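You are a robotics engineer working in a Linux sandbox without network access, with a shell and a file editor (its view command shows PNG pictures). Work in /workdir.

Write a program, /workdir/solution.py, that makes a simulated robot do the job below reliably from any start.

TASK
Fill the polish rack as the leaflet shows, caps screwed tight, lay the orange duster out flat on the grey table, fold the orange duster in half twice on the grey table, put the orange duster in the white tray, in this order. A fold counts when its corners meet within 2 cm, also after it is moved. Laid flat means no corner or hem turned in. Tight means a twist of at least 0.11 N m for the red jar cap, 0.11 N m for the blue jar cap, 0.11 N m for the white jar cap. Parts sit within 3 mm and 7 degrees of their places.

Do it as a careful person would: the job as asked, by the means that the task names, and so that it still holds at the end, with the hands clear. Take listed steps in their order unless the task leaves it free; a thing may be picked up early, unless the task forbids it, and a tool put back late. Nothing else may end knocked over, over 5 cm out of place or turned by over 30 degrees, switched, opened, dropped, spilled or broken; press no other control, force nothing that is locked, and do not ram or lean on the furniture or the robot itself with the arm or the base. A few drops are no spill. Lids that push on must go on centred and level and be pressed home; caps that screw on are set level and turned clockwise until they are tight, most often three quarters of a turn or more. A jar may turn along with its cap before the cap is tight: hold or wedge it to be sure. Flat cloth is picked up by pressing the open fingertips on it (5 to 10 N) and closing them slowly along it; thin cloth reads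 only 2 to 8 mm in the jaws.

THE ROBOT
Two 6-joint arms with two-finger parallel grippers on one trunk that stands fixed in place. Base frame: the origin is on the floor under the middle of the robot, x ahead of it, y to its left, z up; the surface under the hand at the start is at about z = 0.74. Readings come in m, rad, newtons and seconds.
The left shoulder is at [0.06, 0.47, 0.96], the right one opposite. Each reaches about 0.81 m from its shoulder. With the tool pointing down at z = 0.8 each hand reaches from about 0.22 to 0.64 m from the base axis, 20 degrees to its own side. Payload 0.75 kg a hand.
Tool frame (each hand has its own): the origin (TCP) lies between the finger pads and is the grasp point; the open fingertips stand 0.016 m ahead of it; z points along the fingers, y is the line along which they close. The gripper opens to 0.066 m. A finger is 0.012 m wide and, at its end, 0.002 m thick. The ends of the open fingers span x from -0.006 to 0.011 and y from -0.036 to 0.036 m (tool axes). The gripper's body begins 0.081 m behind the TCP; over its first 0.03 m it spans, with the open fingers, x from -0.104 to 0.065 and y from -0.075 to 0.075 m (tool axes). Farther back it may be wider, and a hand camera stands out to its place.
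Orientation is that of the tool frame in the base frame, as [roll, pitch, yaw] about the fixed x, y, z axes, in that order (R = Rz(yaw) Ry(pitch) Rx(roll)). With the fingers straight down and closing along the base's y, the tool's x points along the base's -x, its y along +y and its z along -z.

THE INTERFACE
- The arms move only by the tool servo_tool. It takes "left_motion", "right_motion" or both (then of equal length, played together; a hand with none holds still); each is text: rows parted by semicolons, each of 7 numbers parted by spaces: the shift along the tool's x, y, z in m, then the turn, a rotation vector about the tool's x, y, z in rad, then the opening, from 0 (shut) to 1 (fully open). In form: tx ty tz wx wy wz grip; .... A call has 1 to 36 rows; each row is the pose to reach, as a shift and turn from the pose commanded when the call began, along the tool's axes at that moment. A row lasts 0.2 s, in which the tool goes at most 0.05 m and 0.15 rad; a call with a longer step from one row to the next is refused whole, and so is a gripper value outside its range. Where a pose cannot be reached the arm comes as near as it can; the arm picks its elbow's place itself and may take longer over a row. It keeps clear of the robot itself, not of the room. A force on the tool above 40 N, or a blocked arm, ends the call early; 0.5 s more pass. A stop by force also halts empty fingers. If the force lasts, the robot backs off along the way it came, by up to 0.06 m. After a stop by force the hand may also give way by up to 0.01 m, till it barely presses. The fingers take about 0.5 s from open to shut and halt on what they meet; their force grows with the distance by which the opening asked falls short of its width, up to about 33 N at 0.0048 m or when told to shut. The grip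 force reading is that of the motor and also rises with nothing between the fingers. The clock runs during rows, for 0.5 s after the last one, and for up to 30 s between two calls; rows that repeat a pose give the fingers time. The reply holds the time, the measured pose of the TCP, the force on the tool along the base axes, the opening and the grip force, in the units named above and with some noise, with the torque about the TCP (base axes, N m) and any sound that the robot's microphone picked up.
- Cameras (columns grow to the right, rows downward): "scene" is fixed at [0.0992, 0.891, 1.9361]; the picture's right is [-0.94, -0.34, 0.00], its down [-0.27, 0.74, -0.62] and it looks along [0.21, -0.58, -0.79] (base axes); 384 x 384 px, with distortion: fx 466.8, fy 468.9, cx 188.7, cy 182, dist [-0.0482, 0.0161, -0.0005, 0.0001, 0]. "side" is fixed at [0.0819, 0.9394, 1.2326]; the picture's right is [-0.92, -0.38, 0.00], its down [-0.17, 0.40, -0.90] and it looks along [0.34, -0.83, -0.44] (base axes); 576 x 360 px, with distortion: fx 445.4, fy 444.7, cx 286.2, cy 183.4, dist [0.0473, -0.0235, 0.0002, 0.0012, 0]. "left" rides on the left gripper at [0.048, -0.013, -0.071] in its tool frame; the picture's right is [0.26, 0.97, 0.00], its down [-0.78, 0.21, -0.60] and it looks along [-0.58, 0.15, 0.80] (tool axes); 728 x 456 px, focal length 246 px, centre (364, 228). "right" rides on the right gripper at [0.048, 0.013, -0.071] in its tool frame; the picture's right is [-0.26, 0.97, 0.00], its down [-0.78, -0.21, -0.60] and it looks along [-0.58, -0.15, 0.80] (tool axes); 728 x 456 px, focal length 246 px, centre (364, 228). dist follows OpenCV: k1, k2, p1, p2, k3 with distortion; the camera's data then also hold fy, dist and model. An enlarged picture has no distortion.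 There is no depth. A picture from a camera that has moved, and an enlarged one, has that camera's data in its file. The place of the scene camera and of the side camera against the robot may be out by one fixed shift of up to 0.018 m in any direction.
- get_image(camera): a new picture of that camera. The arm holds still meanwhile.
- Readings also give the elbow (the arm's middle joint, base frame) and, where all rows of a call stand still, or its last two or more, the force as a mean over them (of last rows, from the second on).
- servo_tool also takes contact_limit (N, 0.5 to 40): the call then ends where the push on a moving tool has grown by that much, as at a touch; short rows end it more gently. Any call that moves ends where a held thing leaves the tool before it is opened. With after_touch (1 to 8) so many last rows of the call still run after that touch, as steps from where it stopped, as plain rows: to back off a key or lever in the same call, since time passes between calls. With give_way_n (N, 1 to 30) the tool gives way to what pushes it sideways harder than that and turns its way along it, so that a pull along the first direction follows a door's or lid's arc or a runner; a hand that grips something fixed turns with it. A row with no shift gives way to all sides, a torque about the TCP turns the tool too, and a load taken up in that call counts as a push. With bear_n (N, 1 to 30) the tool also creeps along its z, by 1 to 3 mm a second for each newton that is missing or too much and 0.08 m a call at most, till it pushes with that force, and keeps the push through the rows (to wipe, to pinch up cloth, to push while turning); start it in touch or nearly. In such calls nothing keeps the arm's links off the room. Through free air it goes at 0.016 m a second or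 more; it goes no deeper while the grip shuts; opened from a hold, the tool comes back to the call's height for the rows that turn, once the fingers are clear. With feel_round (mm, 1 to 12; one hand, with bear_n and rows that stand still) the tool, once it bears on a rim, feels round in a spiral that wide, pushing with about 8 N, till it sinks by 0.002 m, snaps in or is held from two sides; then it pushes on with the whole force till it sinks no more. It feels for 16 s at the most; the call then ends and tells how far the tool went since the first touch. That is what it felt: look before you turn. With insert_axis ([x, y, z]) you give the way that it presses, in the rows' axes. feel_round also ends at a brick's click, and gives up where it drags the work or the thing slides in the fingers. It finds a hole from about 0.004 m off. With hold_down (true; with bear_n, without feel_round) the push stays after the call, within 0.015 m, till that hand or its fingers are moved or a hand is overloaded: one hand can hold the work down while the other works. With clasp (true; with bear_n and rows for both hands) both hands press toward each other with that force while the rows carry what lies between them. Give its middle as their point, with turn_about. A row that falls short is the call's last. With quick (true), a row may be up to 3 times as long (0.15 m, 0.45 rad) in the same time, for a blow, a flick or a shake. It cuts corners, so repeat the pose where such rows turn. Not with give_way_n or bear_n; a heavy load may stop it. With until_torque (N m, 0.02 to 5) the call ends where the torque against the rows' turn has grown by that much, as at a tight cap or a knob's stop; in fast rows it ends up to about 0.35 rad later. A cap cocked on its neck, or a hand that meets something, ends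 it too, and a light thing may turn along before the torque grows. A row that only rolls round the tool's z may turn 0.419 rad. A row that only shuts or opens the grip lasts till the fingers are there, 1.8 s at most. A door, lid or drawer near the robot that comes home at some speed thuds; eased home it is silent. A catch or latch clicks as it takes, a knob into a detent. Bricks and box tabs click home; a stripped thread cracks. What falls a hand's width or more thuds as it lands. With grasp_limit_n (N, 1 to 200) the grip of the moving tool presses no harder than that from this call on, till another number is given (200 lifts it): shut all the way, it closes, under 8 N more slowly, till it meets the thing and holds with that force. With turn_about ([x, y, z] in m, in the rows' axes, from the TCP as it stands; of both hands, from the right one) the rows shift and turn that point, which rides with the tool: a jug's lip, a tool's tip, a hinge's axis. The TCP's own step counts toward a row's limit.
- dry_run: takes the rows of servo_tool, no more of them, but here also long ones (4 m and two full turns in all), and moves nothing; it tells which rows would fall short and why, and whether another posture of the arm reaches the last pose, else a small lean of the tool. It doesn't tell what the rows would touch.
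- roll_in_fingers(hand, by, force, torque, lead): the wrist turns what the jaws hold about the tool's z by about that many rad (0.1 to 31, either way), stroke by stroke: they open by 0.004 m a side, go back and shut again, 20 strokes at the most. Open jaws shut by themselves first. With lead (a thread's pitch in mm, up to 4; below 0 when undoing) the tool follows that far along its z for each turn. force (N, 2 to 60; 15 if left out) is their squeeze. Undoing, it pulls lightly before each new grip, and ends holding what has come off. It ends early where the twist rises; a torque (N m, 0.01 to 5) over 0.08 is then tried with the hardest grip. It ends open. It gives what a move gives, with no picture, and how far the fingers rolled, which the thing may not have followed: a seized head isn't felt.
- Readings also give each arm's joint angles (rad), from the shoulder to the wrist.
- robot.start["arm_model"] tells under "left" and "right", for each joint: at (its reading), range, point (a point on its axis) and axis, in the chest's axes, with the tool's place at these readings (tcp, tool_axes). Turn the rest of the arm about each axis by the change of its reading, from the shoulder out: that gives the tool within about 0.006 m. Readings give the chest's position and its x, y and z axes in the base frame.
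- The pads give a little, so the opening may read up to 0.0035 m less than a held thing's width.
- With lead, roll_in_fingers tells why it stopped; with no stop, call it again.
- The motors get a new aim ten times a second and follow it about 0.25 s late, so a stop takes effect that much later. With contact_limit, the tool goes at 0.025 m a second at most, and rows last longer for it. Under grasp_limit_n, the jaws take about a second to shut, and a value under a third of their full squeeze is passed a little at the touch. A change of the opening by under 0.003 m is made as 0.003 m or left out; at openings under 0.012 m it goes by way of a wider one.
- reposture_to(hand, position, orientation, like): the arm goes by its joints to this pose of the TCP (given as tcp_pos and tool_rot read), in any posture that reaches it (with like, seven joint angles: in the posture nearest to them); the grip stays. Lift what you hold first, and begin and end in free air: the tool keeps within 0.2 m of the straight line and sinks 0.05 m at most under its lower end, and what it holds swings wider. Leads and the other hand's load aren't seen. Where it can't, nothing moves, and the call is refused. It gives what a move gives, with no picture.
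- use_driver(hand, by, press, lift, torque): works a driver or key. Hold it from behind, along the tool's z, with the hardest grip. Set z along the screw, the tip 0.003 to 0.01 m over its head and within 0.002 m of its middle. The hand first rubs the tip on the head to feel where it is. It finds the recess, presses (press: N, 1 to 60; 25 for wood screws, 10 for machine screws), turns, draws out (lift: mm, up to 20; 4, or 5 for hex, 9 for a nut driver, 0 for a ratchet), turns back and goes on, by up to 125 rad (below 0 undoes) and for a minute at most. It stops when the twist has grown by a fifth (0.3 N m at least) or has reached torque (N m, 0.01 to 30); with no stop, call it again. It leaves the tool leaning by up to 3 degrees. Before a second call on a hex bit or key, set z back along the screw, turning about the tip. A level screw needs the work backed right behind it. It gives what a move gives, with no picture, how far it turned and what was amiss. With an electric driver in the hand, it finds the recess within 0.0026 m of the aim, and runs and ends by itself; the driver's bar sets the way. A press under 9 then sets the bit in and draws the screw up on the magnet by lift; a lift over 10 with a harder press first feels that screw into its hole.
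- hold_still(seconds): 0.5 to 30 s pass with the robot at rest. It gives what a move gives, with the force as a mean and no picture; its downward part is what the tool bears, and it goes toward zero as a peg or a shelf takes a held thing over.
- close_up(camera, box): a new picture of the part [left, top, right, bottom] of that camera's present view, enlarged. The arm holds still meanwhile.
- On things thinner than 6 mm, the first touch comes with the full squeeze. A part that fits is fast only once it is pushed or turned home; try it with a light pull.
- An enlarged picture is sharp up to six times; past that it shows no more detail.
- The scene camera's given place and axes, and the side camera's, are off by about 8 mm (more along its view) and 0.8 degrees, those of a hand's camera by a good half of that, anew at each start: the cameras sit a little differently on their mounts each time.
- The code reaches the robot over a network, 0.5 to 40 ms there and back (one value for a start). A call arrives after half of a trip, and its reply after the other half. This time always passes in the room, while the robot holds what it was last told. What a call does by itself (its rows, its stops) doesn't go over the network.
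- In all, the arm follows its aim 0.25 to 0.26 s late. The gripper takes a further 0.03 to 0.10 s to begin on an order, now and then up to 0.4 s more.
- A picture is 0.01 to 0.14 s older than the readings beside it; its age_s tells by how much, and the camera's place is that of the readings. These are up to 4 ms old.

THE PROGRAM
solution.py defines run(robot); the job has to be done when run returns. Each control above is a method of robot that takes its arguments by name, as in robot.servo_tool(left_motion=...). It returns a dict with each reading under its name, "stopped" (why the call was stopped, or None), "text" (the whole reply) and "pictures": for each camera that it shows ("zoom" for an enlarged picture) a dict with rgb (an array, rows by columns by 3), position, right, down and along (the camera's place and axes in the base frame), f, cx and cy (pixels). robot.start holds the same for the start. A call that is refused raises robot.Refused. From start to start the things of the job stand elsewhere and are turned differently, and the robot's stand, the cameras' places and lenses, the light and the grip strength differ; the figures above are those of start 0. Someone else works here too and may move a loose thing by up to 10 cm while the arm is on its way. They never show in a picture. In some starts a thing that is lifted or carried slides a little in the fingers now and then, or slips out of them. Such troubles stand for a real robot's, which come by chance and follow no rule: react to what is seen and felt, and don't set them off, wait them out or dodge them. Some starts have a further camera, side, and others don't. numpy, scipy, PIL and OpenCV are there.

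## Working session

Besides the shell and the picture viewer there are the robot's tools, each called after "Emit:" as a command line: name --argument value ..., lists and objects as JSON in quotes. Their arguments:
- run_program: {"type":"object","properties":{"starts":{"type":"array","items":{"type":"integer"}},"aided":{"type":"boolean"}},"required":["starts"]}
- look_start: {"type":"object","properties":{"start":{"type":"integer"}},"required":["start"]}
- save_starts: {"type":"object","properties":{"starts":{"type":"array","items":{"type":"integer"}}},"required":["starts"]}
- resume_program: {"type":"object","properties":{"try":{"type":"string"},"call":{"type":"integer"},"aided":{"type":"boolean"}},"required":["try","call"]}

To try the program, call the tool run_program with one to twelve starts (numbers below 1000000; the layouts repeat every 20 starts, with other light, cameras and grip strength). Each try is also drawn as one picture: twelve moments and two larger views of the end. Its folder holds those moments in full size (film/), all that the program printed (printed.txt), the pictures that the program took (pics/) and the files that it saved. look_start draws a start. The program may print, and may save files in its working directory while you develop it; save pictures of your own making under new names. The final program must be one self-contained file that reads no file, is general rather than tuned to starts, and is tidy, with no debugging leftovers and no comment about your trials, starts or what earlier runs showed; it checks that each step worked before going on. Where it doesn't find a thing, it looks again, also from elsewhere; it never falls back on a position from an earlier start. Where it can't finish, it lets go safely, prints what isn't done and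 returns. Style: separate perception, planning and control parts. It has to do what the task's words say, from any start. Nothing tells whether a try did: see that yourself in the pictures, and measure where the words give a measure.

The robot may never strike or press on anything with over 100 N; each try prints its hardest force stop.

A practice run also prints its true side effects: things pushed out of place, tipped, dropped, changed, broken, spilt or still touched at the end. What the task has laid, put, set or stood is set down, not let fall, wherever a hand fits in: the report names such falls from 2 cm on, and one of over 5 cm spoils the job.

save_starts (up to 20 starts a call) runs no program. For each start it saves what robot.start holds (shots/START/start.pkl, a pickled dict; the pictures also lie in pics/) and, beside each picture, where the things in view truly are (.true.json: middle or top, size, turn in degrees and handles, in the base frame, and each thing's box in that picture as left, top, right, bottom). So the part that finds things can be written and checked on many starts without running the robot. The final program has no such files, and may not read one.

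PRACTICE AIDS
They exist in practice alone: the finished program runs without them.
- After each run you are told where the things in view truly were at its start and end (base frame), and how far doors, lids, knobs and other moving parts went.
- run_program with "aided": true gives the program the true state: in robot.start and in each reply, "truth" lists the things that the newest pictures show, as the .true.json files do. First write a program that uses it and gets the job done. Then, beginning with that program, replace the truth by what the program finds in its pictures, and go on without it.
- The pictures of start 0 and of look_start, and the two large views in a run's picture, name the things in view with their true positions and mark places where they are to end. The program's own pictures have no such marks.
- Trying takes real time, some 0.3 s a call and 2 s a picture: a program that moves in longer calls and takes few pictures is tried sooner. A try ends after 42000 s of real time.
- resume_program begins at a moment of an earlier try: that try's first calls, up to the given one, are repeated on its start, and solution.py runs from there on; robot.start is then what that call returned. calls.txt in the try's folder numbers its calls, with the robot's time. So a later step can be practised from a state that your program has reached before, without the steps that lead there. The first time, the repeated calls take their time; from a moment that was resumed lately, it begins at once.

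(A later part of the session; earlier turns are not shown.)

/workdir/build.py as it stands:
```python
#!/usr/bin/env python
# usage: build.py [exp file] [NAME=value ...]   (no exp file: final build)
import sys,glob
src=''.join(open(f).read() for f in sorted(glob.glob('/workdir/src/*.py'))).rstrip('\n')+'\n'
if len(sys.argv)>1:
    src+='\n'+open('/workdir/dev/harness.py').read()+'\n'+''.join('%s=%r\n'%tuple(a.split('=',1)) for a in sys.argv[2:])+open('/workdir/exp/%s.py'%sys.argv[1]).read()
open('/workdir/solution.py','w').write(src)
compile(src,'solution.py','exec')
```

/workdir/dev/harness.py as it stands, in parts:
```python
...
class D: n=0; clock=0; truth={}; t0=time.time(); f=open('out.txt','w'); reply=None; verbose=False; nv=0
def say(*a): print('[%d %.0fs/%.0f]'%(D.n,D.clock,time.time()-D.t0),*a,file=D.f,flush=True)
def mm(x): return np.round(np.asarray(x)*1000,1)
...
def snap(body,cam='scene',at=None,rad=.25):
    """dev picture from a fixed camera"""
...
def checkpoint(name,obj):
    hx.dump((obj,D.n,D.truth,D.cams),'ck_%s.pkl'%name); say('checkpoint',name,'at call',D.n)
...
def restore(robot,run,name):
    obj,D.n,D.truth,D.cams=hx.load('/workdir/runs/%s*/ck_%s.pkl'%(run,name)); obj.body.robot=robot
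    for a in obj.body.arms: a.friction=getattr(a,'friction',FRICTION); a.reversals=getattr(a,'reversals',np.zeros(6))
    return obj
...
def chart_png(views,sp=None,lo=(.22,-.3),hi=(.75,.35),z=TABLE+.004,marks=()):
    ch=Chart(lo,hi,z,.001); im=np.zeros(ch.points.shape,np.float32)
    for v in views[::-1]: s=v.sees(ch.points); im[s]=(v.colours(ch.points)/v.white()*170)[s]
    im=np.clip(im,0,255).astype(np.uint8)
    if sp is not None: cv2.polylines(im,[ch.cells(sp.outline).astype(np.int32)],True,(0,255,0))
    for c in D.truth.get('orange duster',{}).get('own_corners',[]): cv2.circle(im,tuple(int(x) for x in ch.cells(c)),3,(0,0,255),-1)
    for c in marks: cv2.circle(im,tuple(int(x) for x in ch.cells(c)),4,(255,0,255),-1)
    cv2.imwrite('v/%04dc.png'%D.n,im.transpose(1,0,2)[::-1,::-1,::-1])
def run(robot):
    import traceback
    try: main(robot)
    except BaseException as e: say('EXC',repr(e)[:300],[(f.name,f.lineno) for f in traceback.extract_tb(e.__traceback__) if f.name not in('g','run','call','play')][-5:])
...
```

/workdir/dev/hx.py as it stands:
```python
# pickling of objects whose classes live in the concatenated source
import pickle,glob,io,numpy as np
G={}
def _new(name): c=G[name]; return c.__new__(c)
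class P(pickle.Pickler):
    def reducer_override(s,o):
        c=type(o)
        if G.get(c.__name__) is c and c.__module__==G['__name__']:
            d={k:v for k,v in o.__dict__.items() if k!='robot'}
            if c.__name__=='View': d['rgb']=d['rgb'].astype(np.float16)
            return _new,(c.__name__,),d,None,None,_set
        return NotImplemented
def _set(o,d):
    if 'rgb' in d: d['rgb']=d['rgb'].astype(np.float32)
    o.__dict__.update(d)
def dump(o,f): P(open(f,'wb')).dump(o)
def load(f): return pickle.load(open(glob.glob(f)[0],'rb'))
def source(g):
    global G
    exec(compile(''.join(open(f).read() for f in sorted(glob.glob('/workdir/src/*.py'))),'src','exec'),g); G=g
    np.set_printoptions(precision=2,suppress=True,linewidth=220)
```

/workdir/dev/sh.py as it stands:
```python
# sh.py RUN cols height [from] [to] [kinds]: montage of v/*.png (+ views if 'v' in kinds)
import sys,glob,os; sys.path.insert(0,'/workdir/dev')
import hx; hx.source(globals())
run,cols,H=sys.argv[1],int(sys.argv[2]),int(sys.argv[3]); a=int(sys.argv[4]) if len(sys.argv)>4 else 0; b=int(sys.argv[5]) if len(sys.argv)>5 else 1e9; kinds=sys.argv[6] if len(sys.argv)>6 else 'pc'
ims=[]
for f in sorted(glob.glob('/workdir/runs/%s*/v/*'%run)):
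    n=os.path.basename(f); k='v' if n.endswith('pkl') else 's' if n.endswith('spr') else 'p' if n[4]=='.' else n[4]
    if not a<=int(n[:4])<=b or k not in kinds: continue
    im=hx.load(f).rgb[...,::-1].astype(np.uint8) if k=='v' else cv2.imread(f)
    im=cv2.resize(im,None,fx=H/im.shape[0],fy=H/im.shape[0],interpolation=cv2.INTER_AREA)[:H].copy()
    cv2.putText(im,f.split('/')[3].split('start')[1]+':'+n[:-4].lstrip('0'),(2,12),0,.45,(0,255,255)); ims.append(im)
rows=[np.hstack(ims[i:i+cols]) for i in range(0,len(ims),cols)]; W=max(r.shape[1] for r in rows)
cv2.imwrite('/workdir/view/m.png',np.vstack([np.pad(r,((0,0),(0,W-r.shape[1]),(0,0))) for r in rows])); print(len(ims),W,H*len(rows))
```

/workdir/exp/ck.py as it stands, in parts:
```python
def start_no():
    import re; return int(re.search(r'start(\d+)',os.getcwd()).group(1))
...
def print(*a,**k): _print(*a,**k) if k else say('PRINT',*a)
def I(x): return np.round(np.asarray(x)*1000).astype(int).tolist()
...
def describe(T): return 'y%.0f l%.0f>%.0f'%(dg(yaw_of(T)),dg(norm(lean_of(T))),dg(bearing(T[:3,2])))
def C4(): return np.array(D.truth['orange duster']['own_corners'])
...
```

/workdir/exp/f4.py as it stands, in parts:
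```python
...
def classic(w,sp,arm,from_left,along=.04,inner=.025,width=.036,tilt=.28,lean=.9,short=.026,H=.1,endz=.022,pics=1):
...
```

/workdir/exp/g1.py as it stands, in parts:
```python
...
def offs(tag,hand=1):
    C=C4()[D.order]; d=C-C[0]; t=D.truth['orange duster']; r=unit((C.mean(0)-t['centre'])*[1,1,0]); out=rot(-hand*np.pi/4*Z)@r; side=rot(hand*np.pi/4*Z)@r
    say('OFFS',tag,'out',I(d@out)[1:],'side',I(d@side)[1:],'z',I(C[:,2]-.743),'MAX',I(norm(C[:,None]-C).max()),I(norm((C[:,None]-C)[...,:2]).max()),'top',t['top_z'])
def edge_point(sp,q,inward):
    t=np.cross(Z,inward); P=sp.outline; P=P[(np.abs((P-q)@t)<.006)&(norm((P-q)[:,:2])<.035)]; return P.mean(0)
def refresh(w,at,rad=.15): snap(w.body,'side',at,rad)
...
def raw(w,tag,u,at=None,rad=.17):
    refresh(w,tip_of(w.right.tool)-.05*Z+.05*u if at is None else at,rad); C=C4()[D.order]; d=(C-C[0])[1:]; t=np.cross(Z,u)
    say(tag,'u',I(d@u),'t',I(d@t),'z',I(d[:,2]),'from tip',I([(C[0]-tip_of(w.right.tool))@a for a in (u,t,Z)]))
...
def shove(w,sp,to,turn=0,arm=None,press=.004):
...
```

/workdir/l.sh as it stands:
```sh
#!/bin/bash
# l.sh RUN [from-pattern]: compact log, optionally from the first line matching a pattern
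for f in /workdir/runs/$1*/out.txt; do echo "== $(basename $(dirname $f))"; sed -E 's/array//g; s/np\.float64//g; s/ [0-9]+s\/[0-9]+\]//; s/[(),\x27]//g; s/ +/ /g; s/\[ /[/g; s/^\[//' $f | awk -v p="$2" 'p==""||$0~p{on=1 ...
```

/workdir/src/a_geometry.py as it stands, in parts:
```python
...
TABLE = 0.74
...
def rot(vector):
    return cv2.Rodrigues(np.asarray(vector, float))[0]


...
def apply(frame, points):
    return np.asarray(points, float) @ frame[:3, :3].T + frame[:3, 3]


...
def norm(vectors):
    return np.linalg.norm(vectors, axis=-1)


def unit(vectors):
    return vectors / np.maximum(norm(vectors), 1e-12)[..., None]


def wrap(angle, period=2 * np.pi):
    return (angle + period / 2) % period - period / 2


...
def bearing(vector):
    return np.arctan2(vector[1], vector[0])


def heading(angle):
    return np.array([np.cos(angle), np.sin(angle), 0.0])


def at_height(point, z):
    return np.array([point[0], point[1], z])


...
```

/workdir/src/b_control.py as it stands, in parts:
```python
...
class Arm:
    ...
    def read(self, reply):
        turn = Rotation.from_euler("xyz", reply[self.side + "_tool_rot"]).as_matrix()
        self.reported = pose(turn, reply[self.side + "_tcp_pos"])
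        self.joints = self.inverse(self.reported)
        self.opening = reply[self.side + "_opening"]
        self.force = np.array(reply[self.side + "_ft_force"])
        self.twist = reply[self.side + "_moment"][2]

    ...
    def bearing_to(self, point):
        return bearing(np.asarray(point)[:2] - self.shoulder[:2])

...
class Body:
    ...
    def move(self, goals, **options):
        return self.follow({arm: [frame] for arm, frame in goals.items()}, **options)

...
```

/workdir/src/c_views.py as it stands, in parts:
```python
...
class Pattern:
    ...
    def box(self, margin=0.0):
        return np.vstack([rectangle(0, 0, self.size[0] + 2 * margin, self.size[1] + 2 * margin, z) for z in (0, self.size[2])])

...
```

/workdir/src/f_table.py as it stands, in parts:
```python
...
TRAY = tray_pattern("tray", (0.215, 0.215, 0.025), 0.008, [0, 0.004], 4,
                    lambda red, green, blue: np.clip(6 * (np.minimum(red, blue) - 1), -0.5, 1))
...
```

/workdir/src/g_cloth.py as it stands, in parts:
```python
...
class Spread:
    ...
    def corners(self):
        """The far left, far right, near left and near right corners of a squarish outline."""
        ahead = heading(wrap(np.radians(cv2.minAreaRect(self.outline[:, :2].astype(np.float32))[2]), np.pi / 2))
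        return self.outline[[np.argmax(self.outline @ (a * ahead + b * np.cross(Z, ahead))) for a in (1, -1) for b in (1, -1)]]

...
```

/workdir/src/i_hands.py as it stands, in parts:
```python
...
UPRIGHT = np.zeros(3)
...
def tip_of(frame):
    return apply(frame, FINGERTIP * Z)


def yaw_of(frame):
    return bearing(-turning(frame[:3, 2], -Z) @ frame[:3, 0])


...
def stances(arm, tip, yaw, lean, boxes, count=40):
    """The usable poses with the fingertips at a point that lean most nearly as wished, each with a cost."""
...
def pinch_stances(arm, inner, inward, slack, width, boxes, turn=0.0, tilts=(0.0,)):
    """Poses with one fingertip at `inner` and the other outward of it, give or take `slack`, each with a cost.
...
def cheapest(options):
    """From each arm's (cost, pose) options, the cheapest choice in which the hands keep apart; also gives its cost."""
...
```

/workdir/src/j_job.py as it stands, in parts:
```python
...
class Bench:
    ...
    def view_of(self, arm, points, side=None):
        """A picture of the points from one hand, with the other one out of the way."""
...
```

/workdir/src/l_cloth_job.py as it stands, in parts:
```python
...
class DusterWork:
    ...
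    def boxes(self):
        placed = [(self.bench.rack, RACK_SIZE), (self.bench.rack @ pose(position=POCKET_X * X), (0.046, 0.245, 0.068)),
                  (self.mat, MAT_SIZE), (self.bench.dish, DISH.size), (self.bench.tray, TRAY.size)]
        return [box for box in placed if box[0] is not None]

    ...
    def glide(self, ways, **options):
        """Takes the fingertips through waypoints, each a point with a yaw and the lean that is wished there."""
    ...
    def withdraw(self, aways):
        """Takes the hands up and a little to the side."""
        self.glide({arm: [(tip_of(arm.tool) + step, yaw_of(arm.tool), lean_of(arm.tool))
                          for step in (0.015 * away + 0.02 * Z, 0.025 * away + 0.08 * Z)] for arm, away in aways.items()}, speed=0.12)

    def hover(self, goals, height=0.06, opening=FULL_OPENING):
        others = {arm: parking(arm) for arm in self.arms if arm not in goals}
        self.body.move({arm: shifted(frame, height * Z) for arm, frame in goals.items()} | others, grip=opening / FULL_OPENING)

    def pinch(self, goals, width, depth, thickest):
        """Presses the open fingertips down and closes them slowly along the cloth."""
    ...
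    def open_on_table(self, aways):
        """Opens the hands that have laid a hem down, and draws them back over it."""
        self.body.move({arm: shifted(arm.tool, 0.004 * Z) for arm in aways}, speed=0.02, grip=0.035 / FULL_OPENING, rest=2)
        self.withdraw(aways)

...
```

View /workdir/view/m.png

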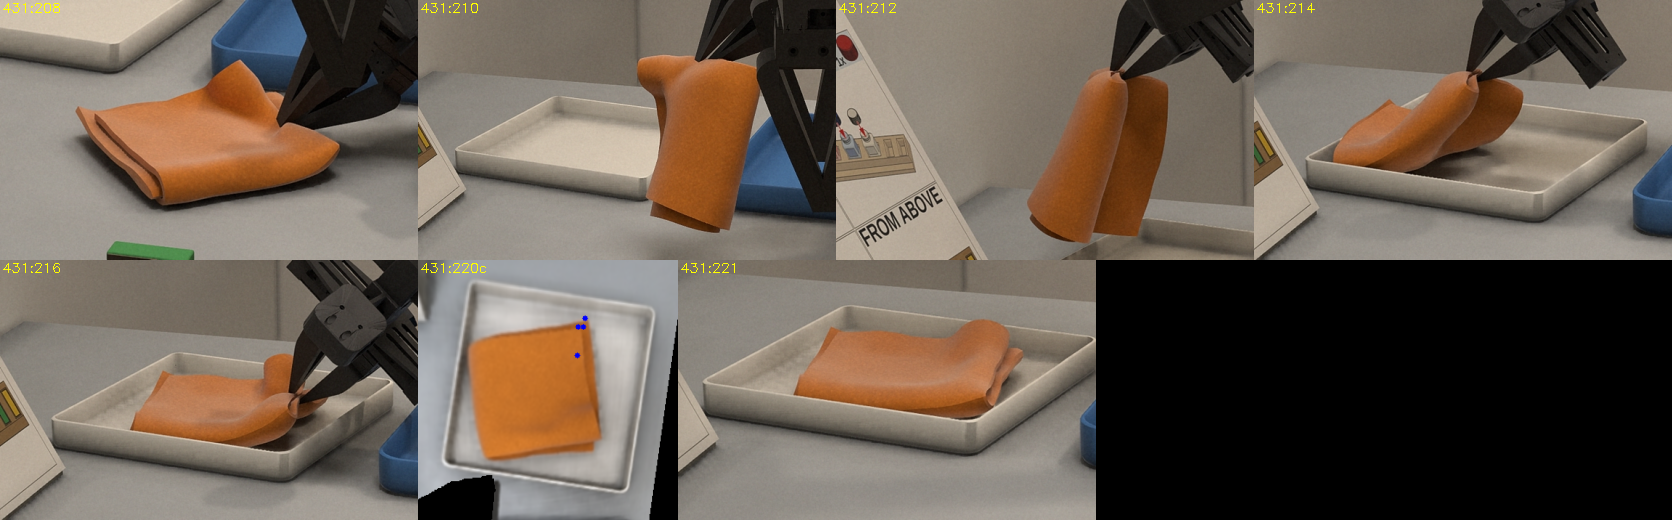

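```bash
cd /workdir
cat >> exp/g1.py <<'E'
def tow(w,sp,where,tilt=.8,width=.05,inset=.014,depth=.002,H=.055,along=0,lane=-.02,stop=.055,endz=.028):
    arm=w.right; C=C4()[D.order].mean(0); cs=sp.corners(); v=cs[np.argmax(norm((cs-C)[:,:2]))]; c=cs.mean(0); r=unit((c-v)*[1,1,0])
    inward=rot((1 if where=='s1' else -1)*np.pi/4*Z)@r; t=unit(r-(r@inward)*inward); q=edge_point(sp,v+(.065+along)*t,inward)
    G=cheapest({arm:pinch_stances(arm,at_height(q+(inset+width/2)*inward,TABLE+.02),inward,0,width,w.boxes(),0,(tilt,tilt-.1,tilt-.2))})[0]; w.hover(G); say(describe(G[arm]))
    w.pinch(G,width,depth,.03); yaw=yaw_of(arm.tool); p=at_height(tip_of(arm.tool),TABLE); raw(w,'pinched',inward,p+.04*inward+.02*Z,.14)
    T=w.bench.tray; b=wrap(bearing(T[:3,0]),np.pi/2); u=heading(b+np.pi/2); c=at_height(T[:3,3],TABLE); end=c+lane*heading(b)-stop*u; wall=end+(stop+.107)*u
    def wp(p,z,s): d=heading(bearing(inward)+s*wrap(bearing(u)-bearing(inward))); return (p+z*Z,yaw+s*wrap(bearing(u)-bearing(inward)),tilt*d)
    for part in ([wp(p,.035,0),wp((p+wall)/2+.01*heading(b),H,.5),wp(wall,H,1),wp(wall-.05*u,H,1)],[wp(wall-.11*u,H-.01,1)],[wp(end+.02*u,endz+.008,1),wp(end,endz,1)]):
        w.glide({arm:part},speed=.08); raw(w,'tow',u,c+.03*Z+.06*u,.2); say('y',describe(arm.tool),mm(arm.opening))
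    w.open_on_table({arm:-u}); v=w.bench.view_of(arm,apply(T,TRAY.box())); chart_png([v],None,c[:2]-.15,c[:2]+.15,TABLE+.015); offs('laid'); refresh(w,c,.15)
E
cat > exp/k3.py <<'E'
exec(open('/workdir/exp/g1.py').read())
def main(robot):
    w=restore(robot,'068_start431','shoved'); D.order=w.order; k=eval("dict(%s)"%P)
    w.sp=shove(w,w.sp,k.pop('to',[.6,-.11]),k.pop('turn',.6)); checkpoint('shoved',w)
    tow(w,w.sp,**k)
E
./build.py k3 "P=where='s1'"; python dev/dry.py 431
```

```text
y-20 l40>70
y y-9 l48>70 5.0
y y-9 l42>74 5.0
y y-9 l48>70 5.0
```

Emit:
resume_program --try "068_start431" --call 200 --aided true

```text
start 431: the program ran to its end; ended at 530 s after 31 calls; force stops 0; side effects: wash tub was pushed out of place; picture: runs/069_start431/film.png
truly, at the start (base frame, m): coarse compound jar middle [0.485, 0.348, 0.773], turned -90.0 degrees; fine compound jar middle [0.485, 0.286, 0.773], turned -90.0 degrees; finish compound jar middle [0.356, 0.437, 0.77], turned 83.0 degrees; rough sanding block middle [0.45, 0.193, 0.774], turned -90.0 degrees; smooth sanding block middle [0.45, 0.239, 0.774], turned -90.0 degrees; red jar cap middle [0.415, 0.286, 0.753], turned 90.0 degrees; blue jar cap middle [0.415, 0.41, 0.753], turned 90.0 degrees; white jar cap middle [0.415, 0.348, 0.753], turned 90.0 degrees; orange duster middle [0.405, -0.29, 0.764], its own corners [[0.418, -0.272, 0.747], [0.478, -0.351, 0.75], [0.454, -0.255, 0.789], [0.313, -0.179, 0.782]], 32% lying open; grey table top [0.648, -0.005, 0.74], turned -90.0 degrees; linen tray top [0.695, -0.361, 0.744], turned -99.0 degrees; blue dish middle [0.432, -0.297, 0.755], turned -90.0 degrees; hard rubber board middle [0.51, 0.305, 0.743], turned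 -90.0 degrees; beech polish rack middle [0.58, 0.305, 0.759], turned -90.0 degrees; white tray middle [0.695, -0.361, 0.752], turned -99.0 degrees
truly, at the end (base frame, m): coarse compound jar middle [0.485, 0.348, 0.773], turned -90.0 degrees; fine compound jar middle [0.485, 0.286, 0.773], turned -90.0 degrees; finish compound jar middle [0.356, 0.437, 0.77], turned 83.0 degrees; rough sanding block middle [0.45, 0.193, 0.774], turned -90.0 degrees; smooth sanding block middle [0.45, 0.239, 0.774], turned -90.0 degrees; red jar cap middle [0.415, 0.286, 0.753], turned 90.0 degrees; blue jar cap middle [0.415, 0.41, 0.753], turned 90.0 degrees; white jar cap middle [0.415, 0.348, 0.753], turned 90.0 degrees; orange duster middle [0.681, -0.36, 0.756], its own corners [[0.75, -0.315, 0.767], [0.767, -0.312, 0.767], [0.76, -0.316, 0.752], [0.755, -0.313, 0.747]], 28% lying open; grey table top [0.648, -0.005, 0.74], turned -90.0 degrees; linen tray top [0.694, -0.392, 0.744], turned -96.0 degrees; white tray middle [0.694, -0.392, 0.752], turned -96.0 degrees; blue dish middle [0.431, -0.355, 0.755], turned -91.0 degrees; hard rubber board middle [0.51, 0.305, 0.743], turned -90.0 degrees
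```

```bash
cd /workdir && ./l.sh 069 && python dev/sh.py 069 4 260
```

```text
== 069_start431
203 press z 15 [3.1 2.6 4.7]
204 press z 19 [-13.5 -9.7 5.3]
210 survey 
210 OFFS shoved out [0 5 -13] side [9 18 12] z [0 4 19 19] MAX 27 20 top 0.774
210 checkpoint shoved at call 210
211 y-22 l40>68
219 pinched u [7 17 11] t [1 -5 14] z [4 20 20] from tip [112 -75 -9]
221 tow u [8 17 8] t [-1 -6 11] z [4 19 19] from tip [107 -77 -42]
221 y y-9 l48>71 7.8
223 tow u [3 8 -2] t [-6 -12 2] z [13 28 33] from tip [110 -73 -39]
223 y y-9 l43>74 7.4
225 tow u [-2 3 -3] t [-5 -12 5] z [5 20 20] from tip [114 -81 -24]
225 y y-8 l48>70 7.4
230 OFFS laid out [6 11 -4] side [-2 4 -3] z [4 9 24 24] MAX 23 17 top 0.778
6 1672 520
```

View /workdir/view/m.png

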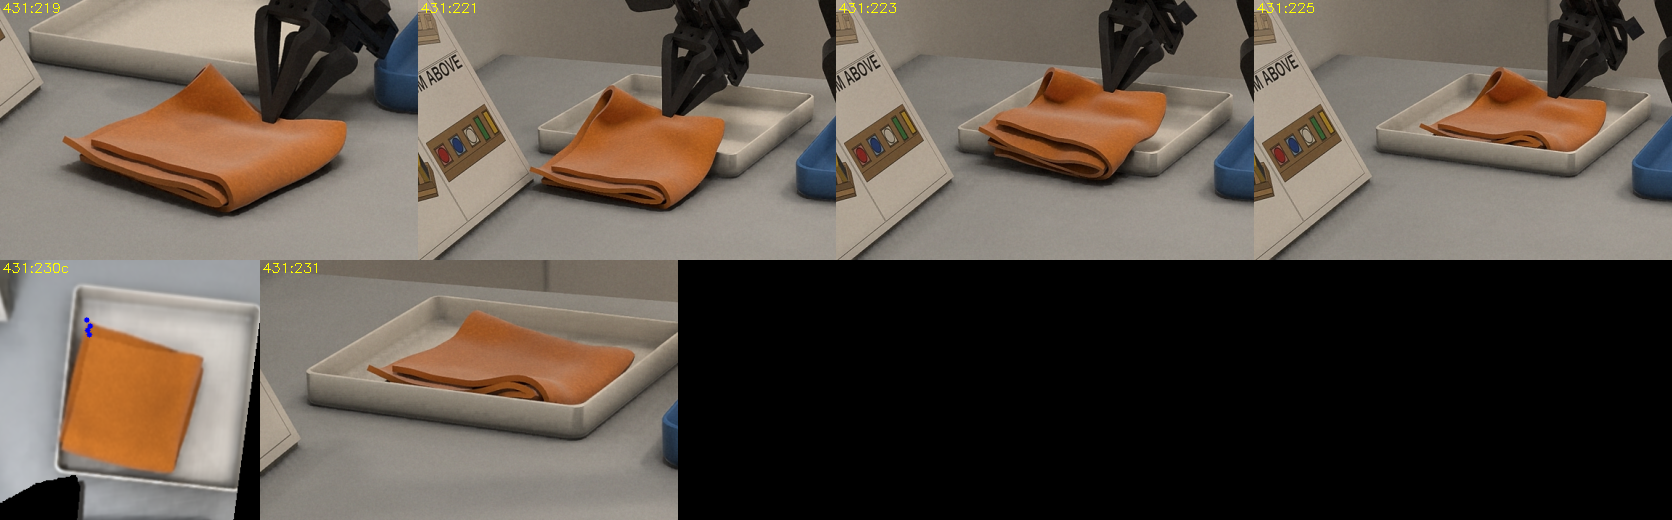

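```bash
cd /workdir
cat > exp/c6.py <<'E'
exec(open('/workdir/exp/f5.py').read())
def pat(w,sp,arm,inset=.016):
    C=C4()[D.order].mean(0); cs=sp.corners(); q=cs[np.argmin(norm((cs-C)[:,:2]))]; r=unit((cs.mean(0)-q)*[1,1,0]); p=at_height(q+inset*r,TABLE+.004)
    G=cheapest({arm:stances(arm,p,arm.bearing_to(p)+wrap(bearing(r)+np.pi/2-arm.bearing_to(p),np.pi),UPRIGHT,w.boxes(),1)})[0]; w.hover(G,.05,.014)
    w.body.move(G,speed=.04,rest=3,pressing=True); say('pat z',I(tip_of(arm.tool)[2]-TABLE),arm.force); snap(w.body,'side',p,.1); w.withdraw({arm:UPRIGHT}); snap(w.body,'side',p,.1)
def main(robot):
    w=restore(robot,{431:'053',435:'054'}[start_no()]+'_start%d'%start_no(),'f1')
    w.sp=classic(w,w.sp,w.left,True,**eval("dict(%s)"%P)); checkpoint('f2',w); pat(w,w.sp,w.right); offs('patted',-Y)
E
./build.py c6 "P=along=.05,inner=.034,width=.048,tilt=.4,short=.028"
```

```text
(no output)
```

Emit:
resume_program --try "053_start431" --call 169 --aided true

```text
start 431: the program ran to its end; ended at 445 s after 10 calls; force stops 0; side effects: wash tub was pushed out of place; duster is still touched; picture: runs/070_start431/film.png
truly, at the start (base frame, m): coarse compound jar middle [0.485, 0.348, 0.773], turned -90.0 degrees; fine compound jar middle [0.485, 0.286, 0.773], turned -90.0 degrees; finish compound jar middle [0.356, 0.437, 0.77], turned 83.0 degrees; rough sanding block middle [0.45, 0.193, 0.774], turned -90.0 degrees; smooth sanding block middle [0.45, 0.239, 0.774], turned -90.0 degrees; red jar cap middle [0.415, 0.286, 0.753], turned 90.0 degrees; blue jar cap middle [0.415, 0.41, 0.753], turned 90.0 degrees; white jar cap middle [0.415, 0.348, 0.753], turned 90.0 degrees; orange duster middle [0.405, -0.29, 0.764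], its own corners [[0.418, -0.272, 0.747], [0.478, -0.351, 0.75], [0.454, -0.255, 0.789], [0.313, -0.179, 0.782]], 32% lying open; grey table top [0.648, -0.005, 0.74], turned -90.0 degrees; linen tray top [0.695, -0.361, 0.744], turned -99.0 degrees; blue dish middle [0.432, -0.297, 0.755], turned -90.0 degrees; hard rubber board middle [0.51, 0.305, 0.743], turned -90.0 degrees; beech polish rack middle [0.58, 0.305, 0.759], turned -90.0 degrees; white tray middle [0.695, -0.361, 0.752], turned -99.0 degrees
truly, at the end (base frame, m): coarse compound jar middle [0.485, 0.348, 0.773], turned -90.0 degrees; fine compound jar middle [0.485, 0.286, 0.773], turned -90.0 degrees; finish compound jar middle [0.356, 0.437, 0.77], turned 83.0 degrees; rough sanding block middle [0.45, 0.193, 0.774], turned -90.0 degrees; smooth sanding block middle [0.45, 0.239, 0.774], turned -90.0 degrees; red jar cap middle [0.415, 0.286, 0.753], turned 90.0 degrees; blue jar cap middle [0.415, 0.41, 0.753], turned 90.0 degrees; white jar cap middle [0.415, 0.348, 0.753], turned 90.0 degrees; orange duster middle [0.388, -0.085, 0.76], its own corners [[0.447, -0.108, 0.814], [0.45, -0.108, 0.825], [0.446, -0.151, 0.755], [0.438, -0.152, 0.743]], 26% lying open; grey table top [0.648, -0.005, 0.74], turned -90.0 degrees; linen tray top [0.695, -0.361, 0.744], turned -99.0 degrees; blue dish middle [0.431, -0.355, 0.755], turned -91.0 degrees; white tray middle [0.695, -0.361, 0.752], turned -99.0 degrees; hard rubber board middle [0.51, 0.305, 0.743], turned -90.0 degrees
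```

```bash
cd /workdir && ./l.sh 070 && python dev/sh.py 070 5 240
```

```text
== 070_start431
170 y-2 l23>-92
174 open 4.7
176 corner [5 -4 -1] true [1 1 0]
179 EXC Setbackthe left hand cannot reach [0.4 -0.1 0.8] [main 2109 classic 23 glide 1816 stances 1312]Traceback (most recent call last):
  File "/workdir/dev/sh.py", line 12, in <module>
    rows=[np.hstack(ims[i:i+cols]) for i in range(0,len(ims),cols)]; W=max(r.shape[1] for r in rows)
                                                                       ~~~^^^^^^^^^^^^^^^^^^^^^^^^^^
ValueError: max() iterable argument is empty
```

View /workdir/view/m.png

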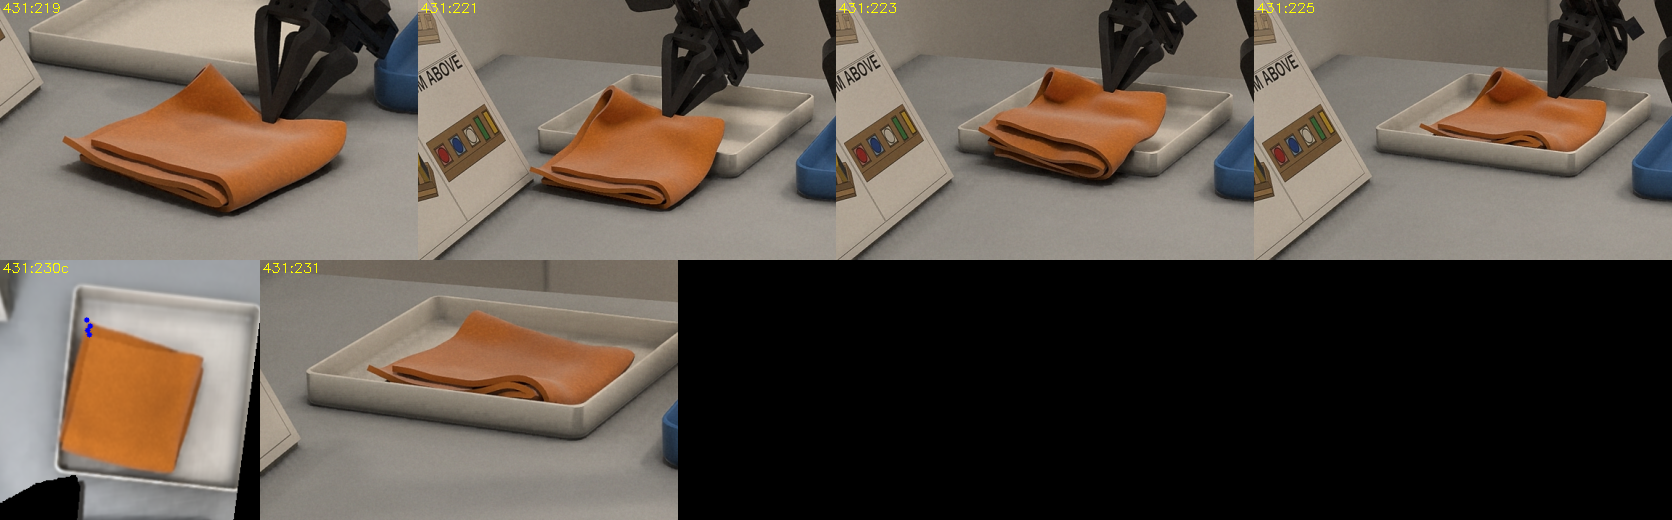

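```bash
cd /workdir
python - <<'E'
import json,glob
for s in range(20):
    T={}
    for f in glob.glob(f'/workdir/shots/{s}/pics/*.true.json')+glob.glob(f'/workdir/shots/{s}/*.true.json'):
        d=json.load(open(f)); d=d if isinstance(d,list) else d.get('things',d)
        for t in d: T[t['name']]=t
    if not T: continue
    g=lambda n:(T[n].get('centre') or T[n].get('top') or T[n].get('middle'))
    print(s,'tab',g('grey table')[:2],'tray',g('white tray')[:2],round((T['white tray']['yaw']+45)%90-45),'dish',g('blue dish')[:2],round((T['blue dish']['yaw']+45)%90-45))
print(list(T))
E
cat src/h_plan.py; sed -n 1,75p src/a_geometry.py | grep -n "^def \|^[A-Z_, ]* =" ; grep -n "^def \|^class " src/a_geometry.py src/c_views.py | cut -d: -f3 | tr '\n' ' '
```

```text
# ======================================================================================
# Planning
# ======================================================================================

SIGHT_LINE = unit(np.array([-0.23, 0.0, 1.0]))


def parking(arm):
    """Where a hand waits, high up and to its own side."""
    place = arm.shoulder + [0.22, -0.06 * arm.sense, 0.1]
    return pose(downward(arm.bearing_to(place)), place)


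def looking_at(arm, target, turn, distance):
    """The tool pose of this orientation whose camera has the target in clear view past the fingers."""
    eye = arm.true_mount(arm.errors)[:3, 3]
    return pose(turn, target - turn @ (eye + SIGHT_LINE * distance))


def sight_test(arm):
    """A function that tells which points the camera would see from a tool pose, past the open fingers."""
    mount = arm.true_mount(arm.errors)
    clear = cv2.erode(clear_of_fingers(mount, FULL_OPENING), np.ones((21, 21)))

    def in_sight(frame, points):
        columns, rows = np.clip(pinhole(frame @ mount, points), 0, PICTURE - 1).astype(int).T
        return clear[rows, columns] > 0

    return in_sight


def vantage(arm, points, side=None):
    """A pose from which the camera sees the points, from near by and steeply above, or from the given side."""
    centre, in_sight, options = np.mean(points, axis=0), sight_test(arm), []
    home = arm.bearing_to(centre)
    for lean, swing, roll, distance in itertools.product(np.arange(-0.3, 0.8, 0.12), (-0.8, 0, 0.8),
                                                         np.linspace(-1.6, 1.6, 9), (0.17, 0.22, 0.28, 0.35, 0.42)):
        frame = looking_at(arm, centre, downward(home + roll, lean, home + swing), distance)
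        if frame[2, 3] > TABLE + 0.11 and frame[0, 3] > 0.2 and arm.reaches(frame):
            rays = unit(apply(frame, arm.mount[:3, 3]) - points)
            steepness = rays[:, 2] if side is None else np.maximum(rays @ unit(Z + 0.6 * side), 0)
            options.append((np.mean(in_sight(frame, points) * steepness ** 1.5) - 0.4 * distance - 0.02 * abs(roll), frame))
    if not options:
        raise Setback(f"the {arm.side} hand cannot get a view of {np.round(centre, 2)}")
    return max(options, key=lambda option: option[0])[1]


def calibration_poses(arm, pattern, frame, count):
    """Poses that see the pattern and differ as much as possible in every joint."""
    centre, in_sight, options = frame[:3, 3], sight_test(arm), []
    marks = apply(frame, pattern.shape.edges(Z)[0][::12])
    steepest = 0.45 if norm(centre - arm.shoulder) < 0.7 else 0.8
    low, high = ([0.22, -0.55], [centre[0], 0.15]) if pattern is RACK else ([centre[0] - 0.08, -0.1], [centre[0] + 0.15, 0.15])
    draws = np.random.default_rng(0).uniform([*low, 0.14, -1.7, 0, -np.pi], [*high, 0.42, 1.7, steepest, np.pi], (12000, 6))
    for x, y, height, roll, lean, toward in draws:
        place = np.array([x, centre[1] + y, TABLE + height])
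        tool = pose(downward(arm.bearing_to(place) + roll, lean, toward), place)
        if angle_between(place - centre, Z) < 1.0 and in_sight(tool, marks).mean() > 0.85 and arm.reaches(tool, 0.1):
            joints = arm.solve(tool)
            if abs(joints[3]) < 0.9 and 0.4 < joints[4] < 1.9:
                options.append((tool, joints * [2, 1.5, 1, 1.5, 1, 1], norm(place - centre) + 0.08))
    if len(options) < count:
        raise Setback(f"the {arm.side} hand cannot get the {pattern.name} into view")
    nearest = min(distance for _, _, distance in options)
    postures = np.array([posture for _, posture, _ in options])
    merit = np.array([(nearest / distance) ** 0.7 for _, _, distance in options])
    chosen = [int(np.argmin(norm(postures - postures.mean(axis=0))))]
    while len(chosen) < count:
        chosen.append(int(np.argmax(merit * norm(postures[:, None] - postures[chosen]).min(axis=1))))
    tour = chosen[:1]
    while len(tour) < count:
        tour.append(min(set(chosen) - set(tour), key=lambda k: norm(postures[k] - postures[tour[-1]])))
    return [options[k][0] for k in tour]


20:X, Y, Z = np.eye(3)
21:TABLE = 0.74
22:MAT = TABLE + 0.006
23:FINGERTIP = 0.016
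24:FULL_OPENING = 0.066
31:def rot(vector):
35:def rotvec(matrix):
39:def pose(rotation=np.eye(3), position=(0, 0, 0)):
45:def nudge(twist):
50:def inv(frame):
54:def apply(frame, points):
58:def shifted(frame, shift):
62:def norm(vectors):
66:def unit(vectors):
70:def wrap(angle, period=2 * np.pi):
74:def angle_between(a, b):
class Setback(Exception) def rot(vector) def rotvec(matrix) def pose(rotation=np.eye(3), position=(0, 0, 0)) def nudge(twist) def inv(frame) def apply(frame, points) def shifted(frame, shift) def norm(vectors) def unit(vectors) def wrap(angle, period=2 * np.pi) def angle_between(a, b) def turning(a, b) def bearing(vector) def heading(angle) def at_height(point, z) def downward(yaw=0.0, lean=0.0, toward=None) def rectangle(x, y, length, width, z) def ring(radius, z) def rounded_box(length, width, height, radius) def along_outline(corners, spacing) def camera_pose(picture) def zoom_box(camera, points, margin) def pixels(image, where) def pinhole(camera, points, focal=FOCAL, centre=PICTURE / 2) def clear_of_fingers(mount, opening, focal=FOCAL, centre=PICTURE / 2) def line_field(colours, blur) def line_vectors(tangents) class View class Shape class Fit def fit_shape(views, shape, frame, spans, slack=(1,) * 6, floor=0.0) class Chart class Pattern Traceback (most recent call last):
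  File "<stdin>", line 9, in <module>
  File "<stdin>", line 8, in <lambda>
KeyError: 'white tray'
```

```bash
cd /workdir && python - <<'E'
import json,glob
for s in range(20):
    T={}
    for f in glob.glob(f'/workdir/shots/{s}/pics/*.true.json')+glob.glob(f'/workdir/shots/{s}/*.true.json'):
        d=json.load(open(f)); d=d if isinstance(d,list) else d.get('things',d)
        for t in d: T[t['name']]=t
    if not T: continue
    g=lambda n:(T[n].get('centre') or T[n].get('top') or T[n].get('middle'))[:2] if n in T else None
    y=lambda n:round((T[n]['yaw']+45)%90-45) if n in T else None
    print(s,'tab',g('grey table'),'tray',g('linen tray'),y('linen tray'),'dish',g('blue dish'),y('blue dish'))
E
```

```text
0 tab [0.598, 0.045] tray [0.657, -0.304] -6 dish [0.398, -0.204] 4
1 tab [0.598, 0.045] tray [0.649, -0.305] 8 dish [0.398, -0.282] -5
2 tab [0.648, -0.005] tray [0.695, -0.39] 1 dish [0.437, -0.371] 8
3 tab [0.648, -0.005] tray [0.684, -0.386] 0 dish [0.448, -0.367] -1
4 tab [0.598, -0.055] tray [0.652, -0.408] -6 dish [0.396, -0.397] 0
5 tab [0.598, 0.045] tray [0.649, -0.317] 15 dish [0.382, -0.303] -3
6 tab [0.648, -0.005] tray [0.699, -0.365] -14 dish [0.434, -0.222] -2
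7 tab [0.648, -0.005] tray [0.708, -0.382] 19 dish [0.435, -0.36] -2
8 tab [0.598, 0.045] tray [0.65, -0.311] -6 dish [0.408, -0.18] -1
9 tab [0.648, -0.005] tray [0.708, -0.369] -11 dish [0.439, -0.354] -1
10 tab [0.598, 0.045] tray [0.659, -0.329] 6 dish [0.403, -0.318] -4
11 tab [0.648, -0.005] tray [0.695, -0.361] -9 dish [0.432, -0.297] 0
12 tab [0.598, -0.055] tray [0.657, -0.419] -7 dish [0.412, -0.41] -1
13 tab [0.648, -0.005] tray [0.7, -0.362] -5 dish [0.448, -0.319] 7
14 tab [0.598, -0.055] tray [0.648, -0.439] 8 dish [0.4, -0.375] 3
15 tab [0.598, -0.055] tray [0.653, -0.422] -8 dish [0.396, -0.41] -4
16 tab [0.598, 0.045] tray [0.646, -0.308] 2 dish [0.402, -0.299] -1
17 tab [0.598, -0.055] tray [0.638, -0.409] 0 dish [0.385, -0.371] 3
18 tab [0.648, -0.005] tray [0.71, -0.387] 3 dish [0.459, -0.26] -7
19 tab [0.598, 0.145] tray [0.625, -0.195] 0 dish [0.392, -0.131] 2
```

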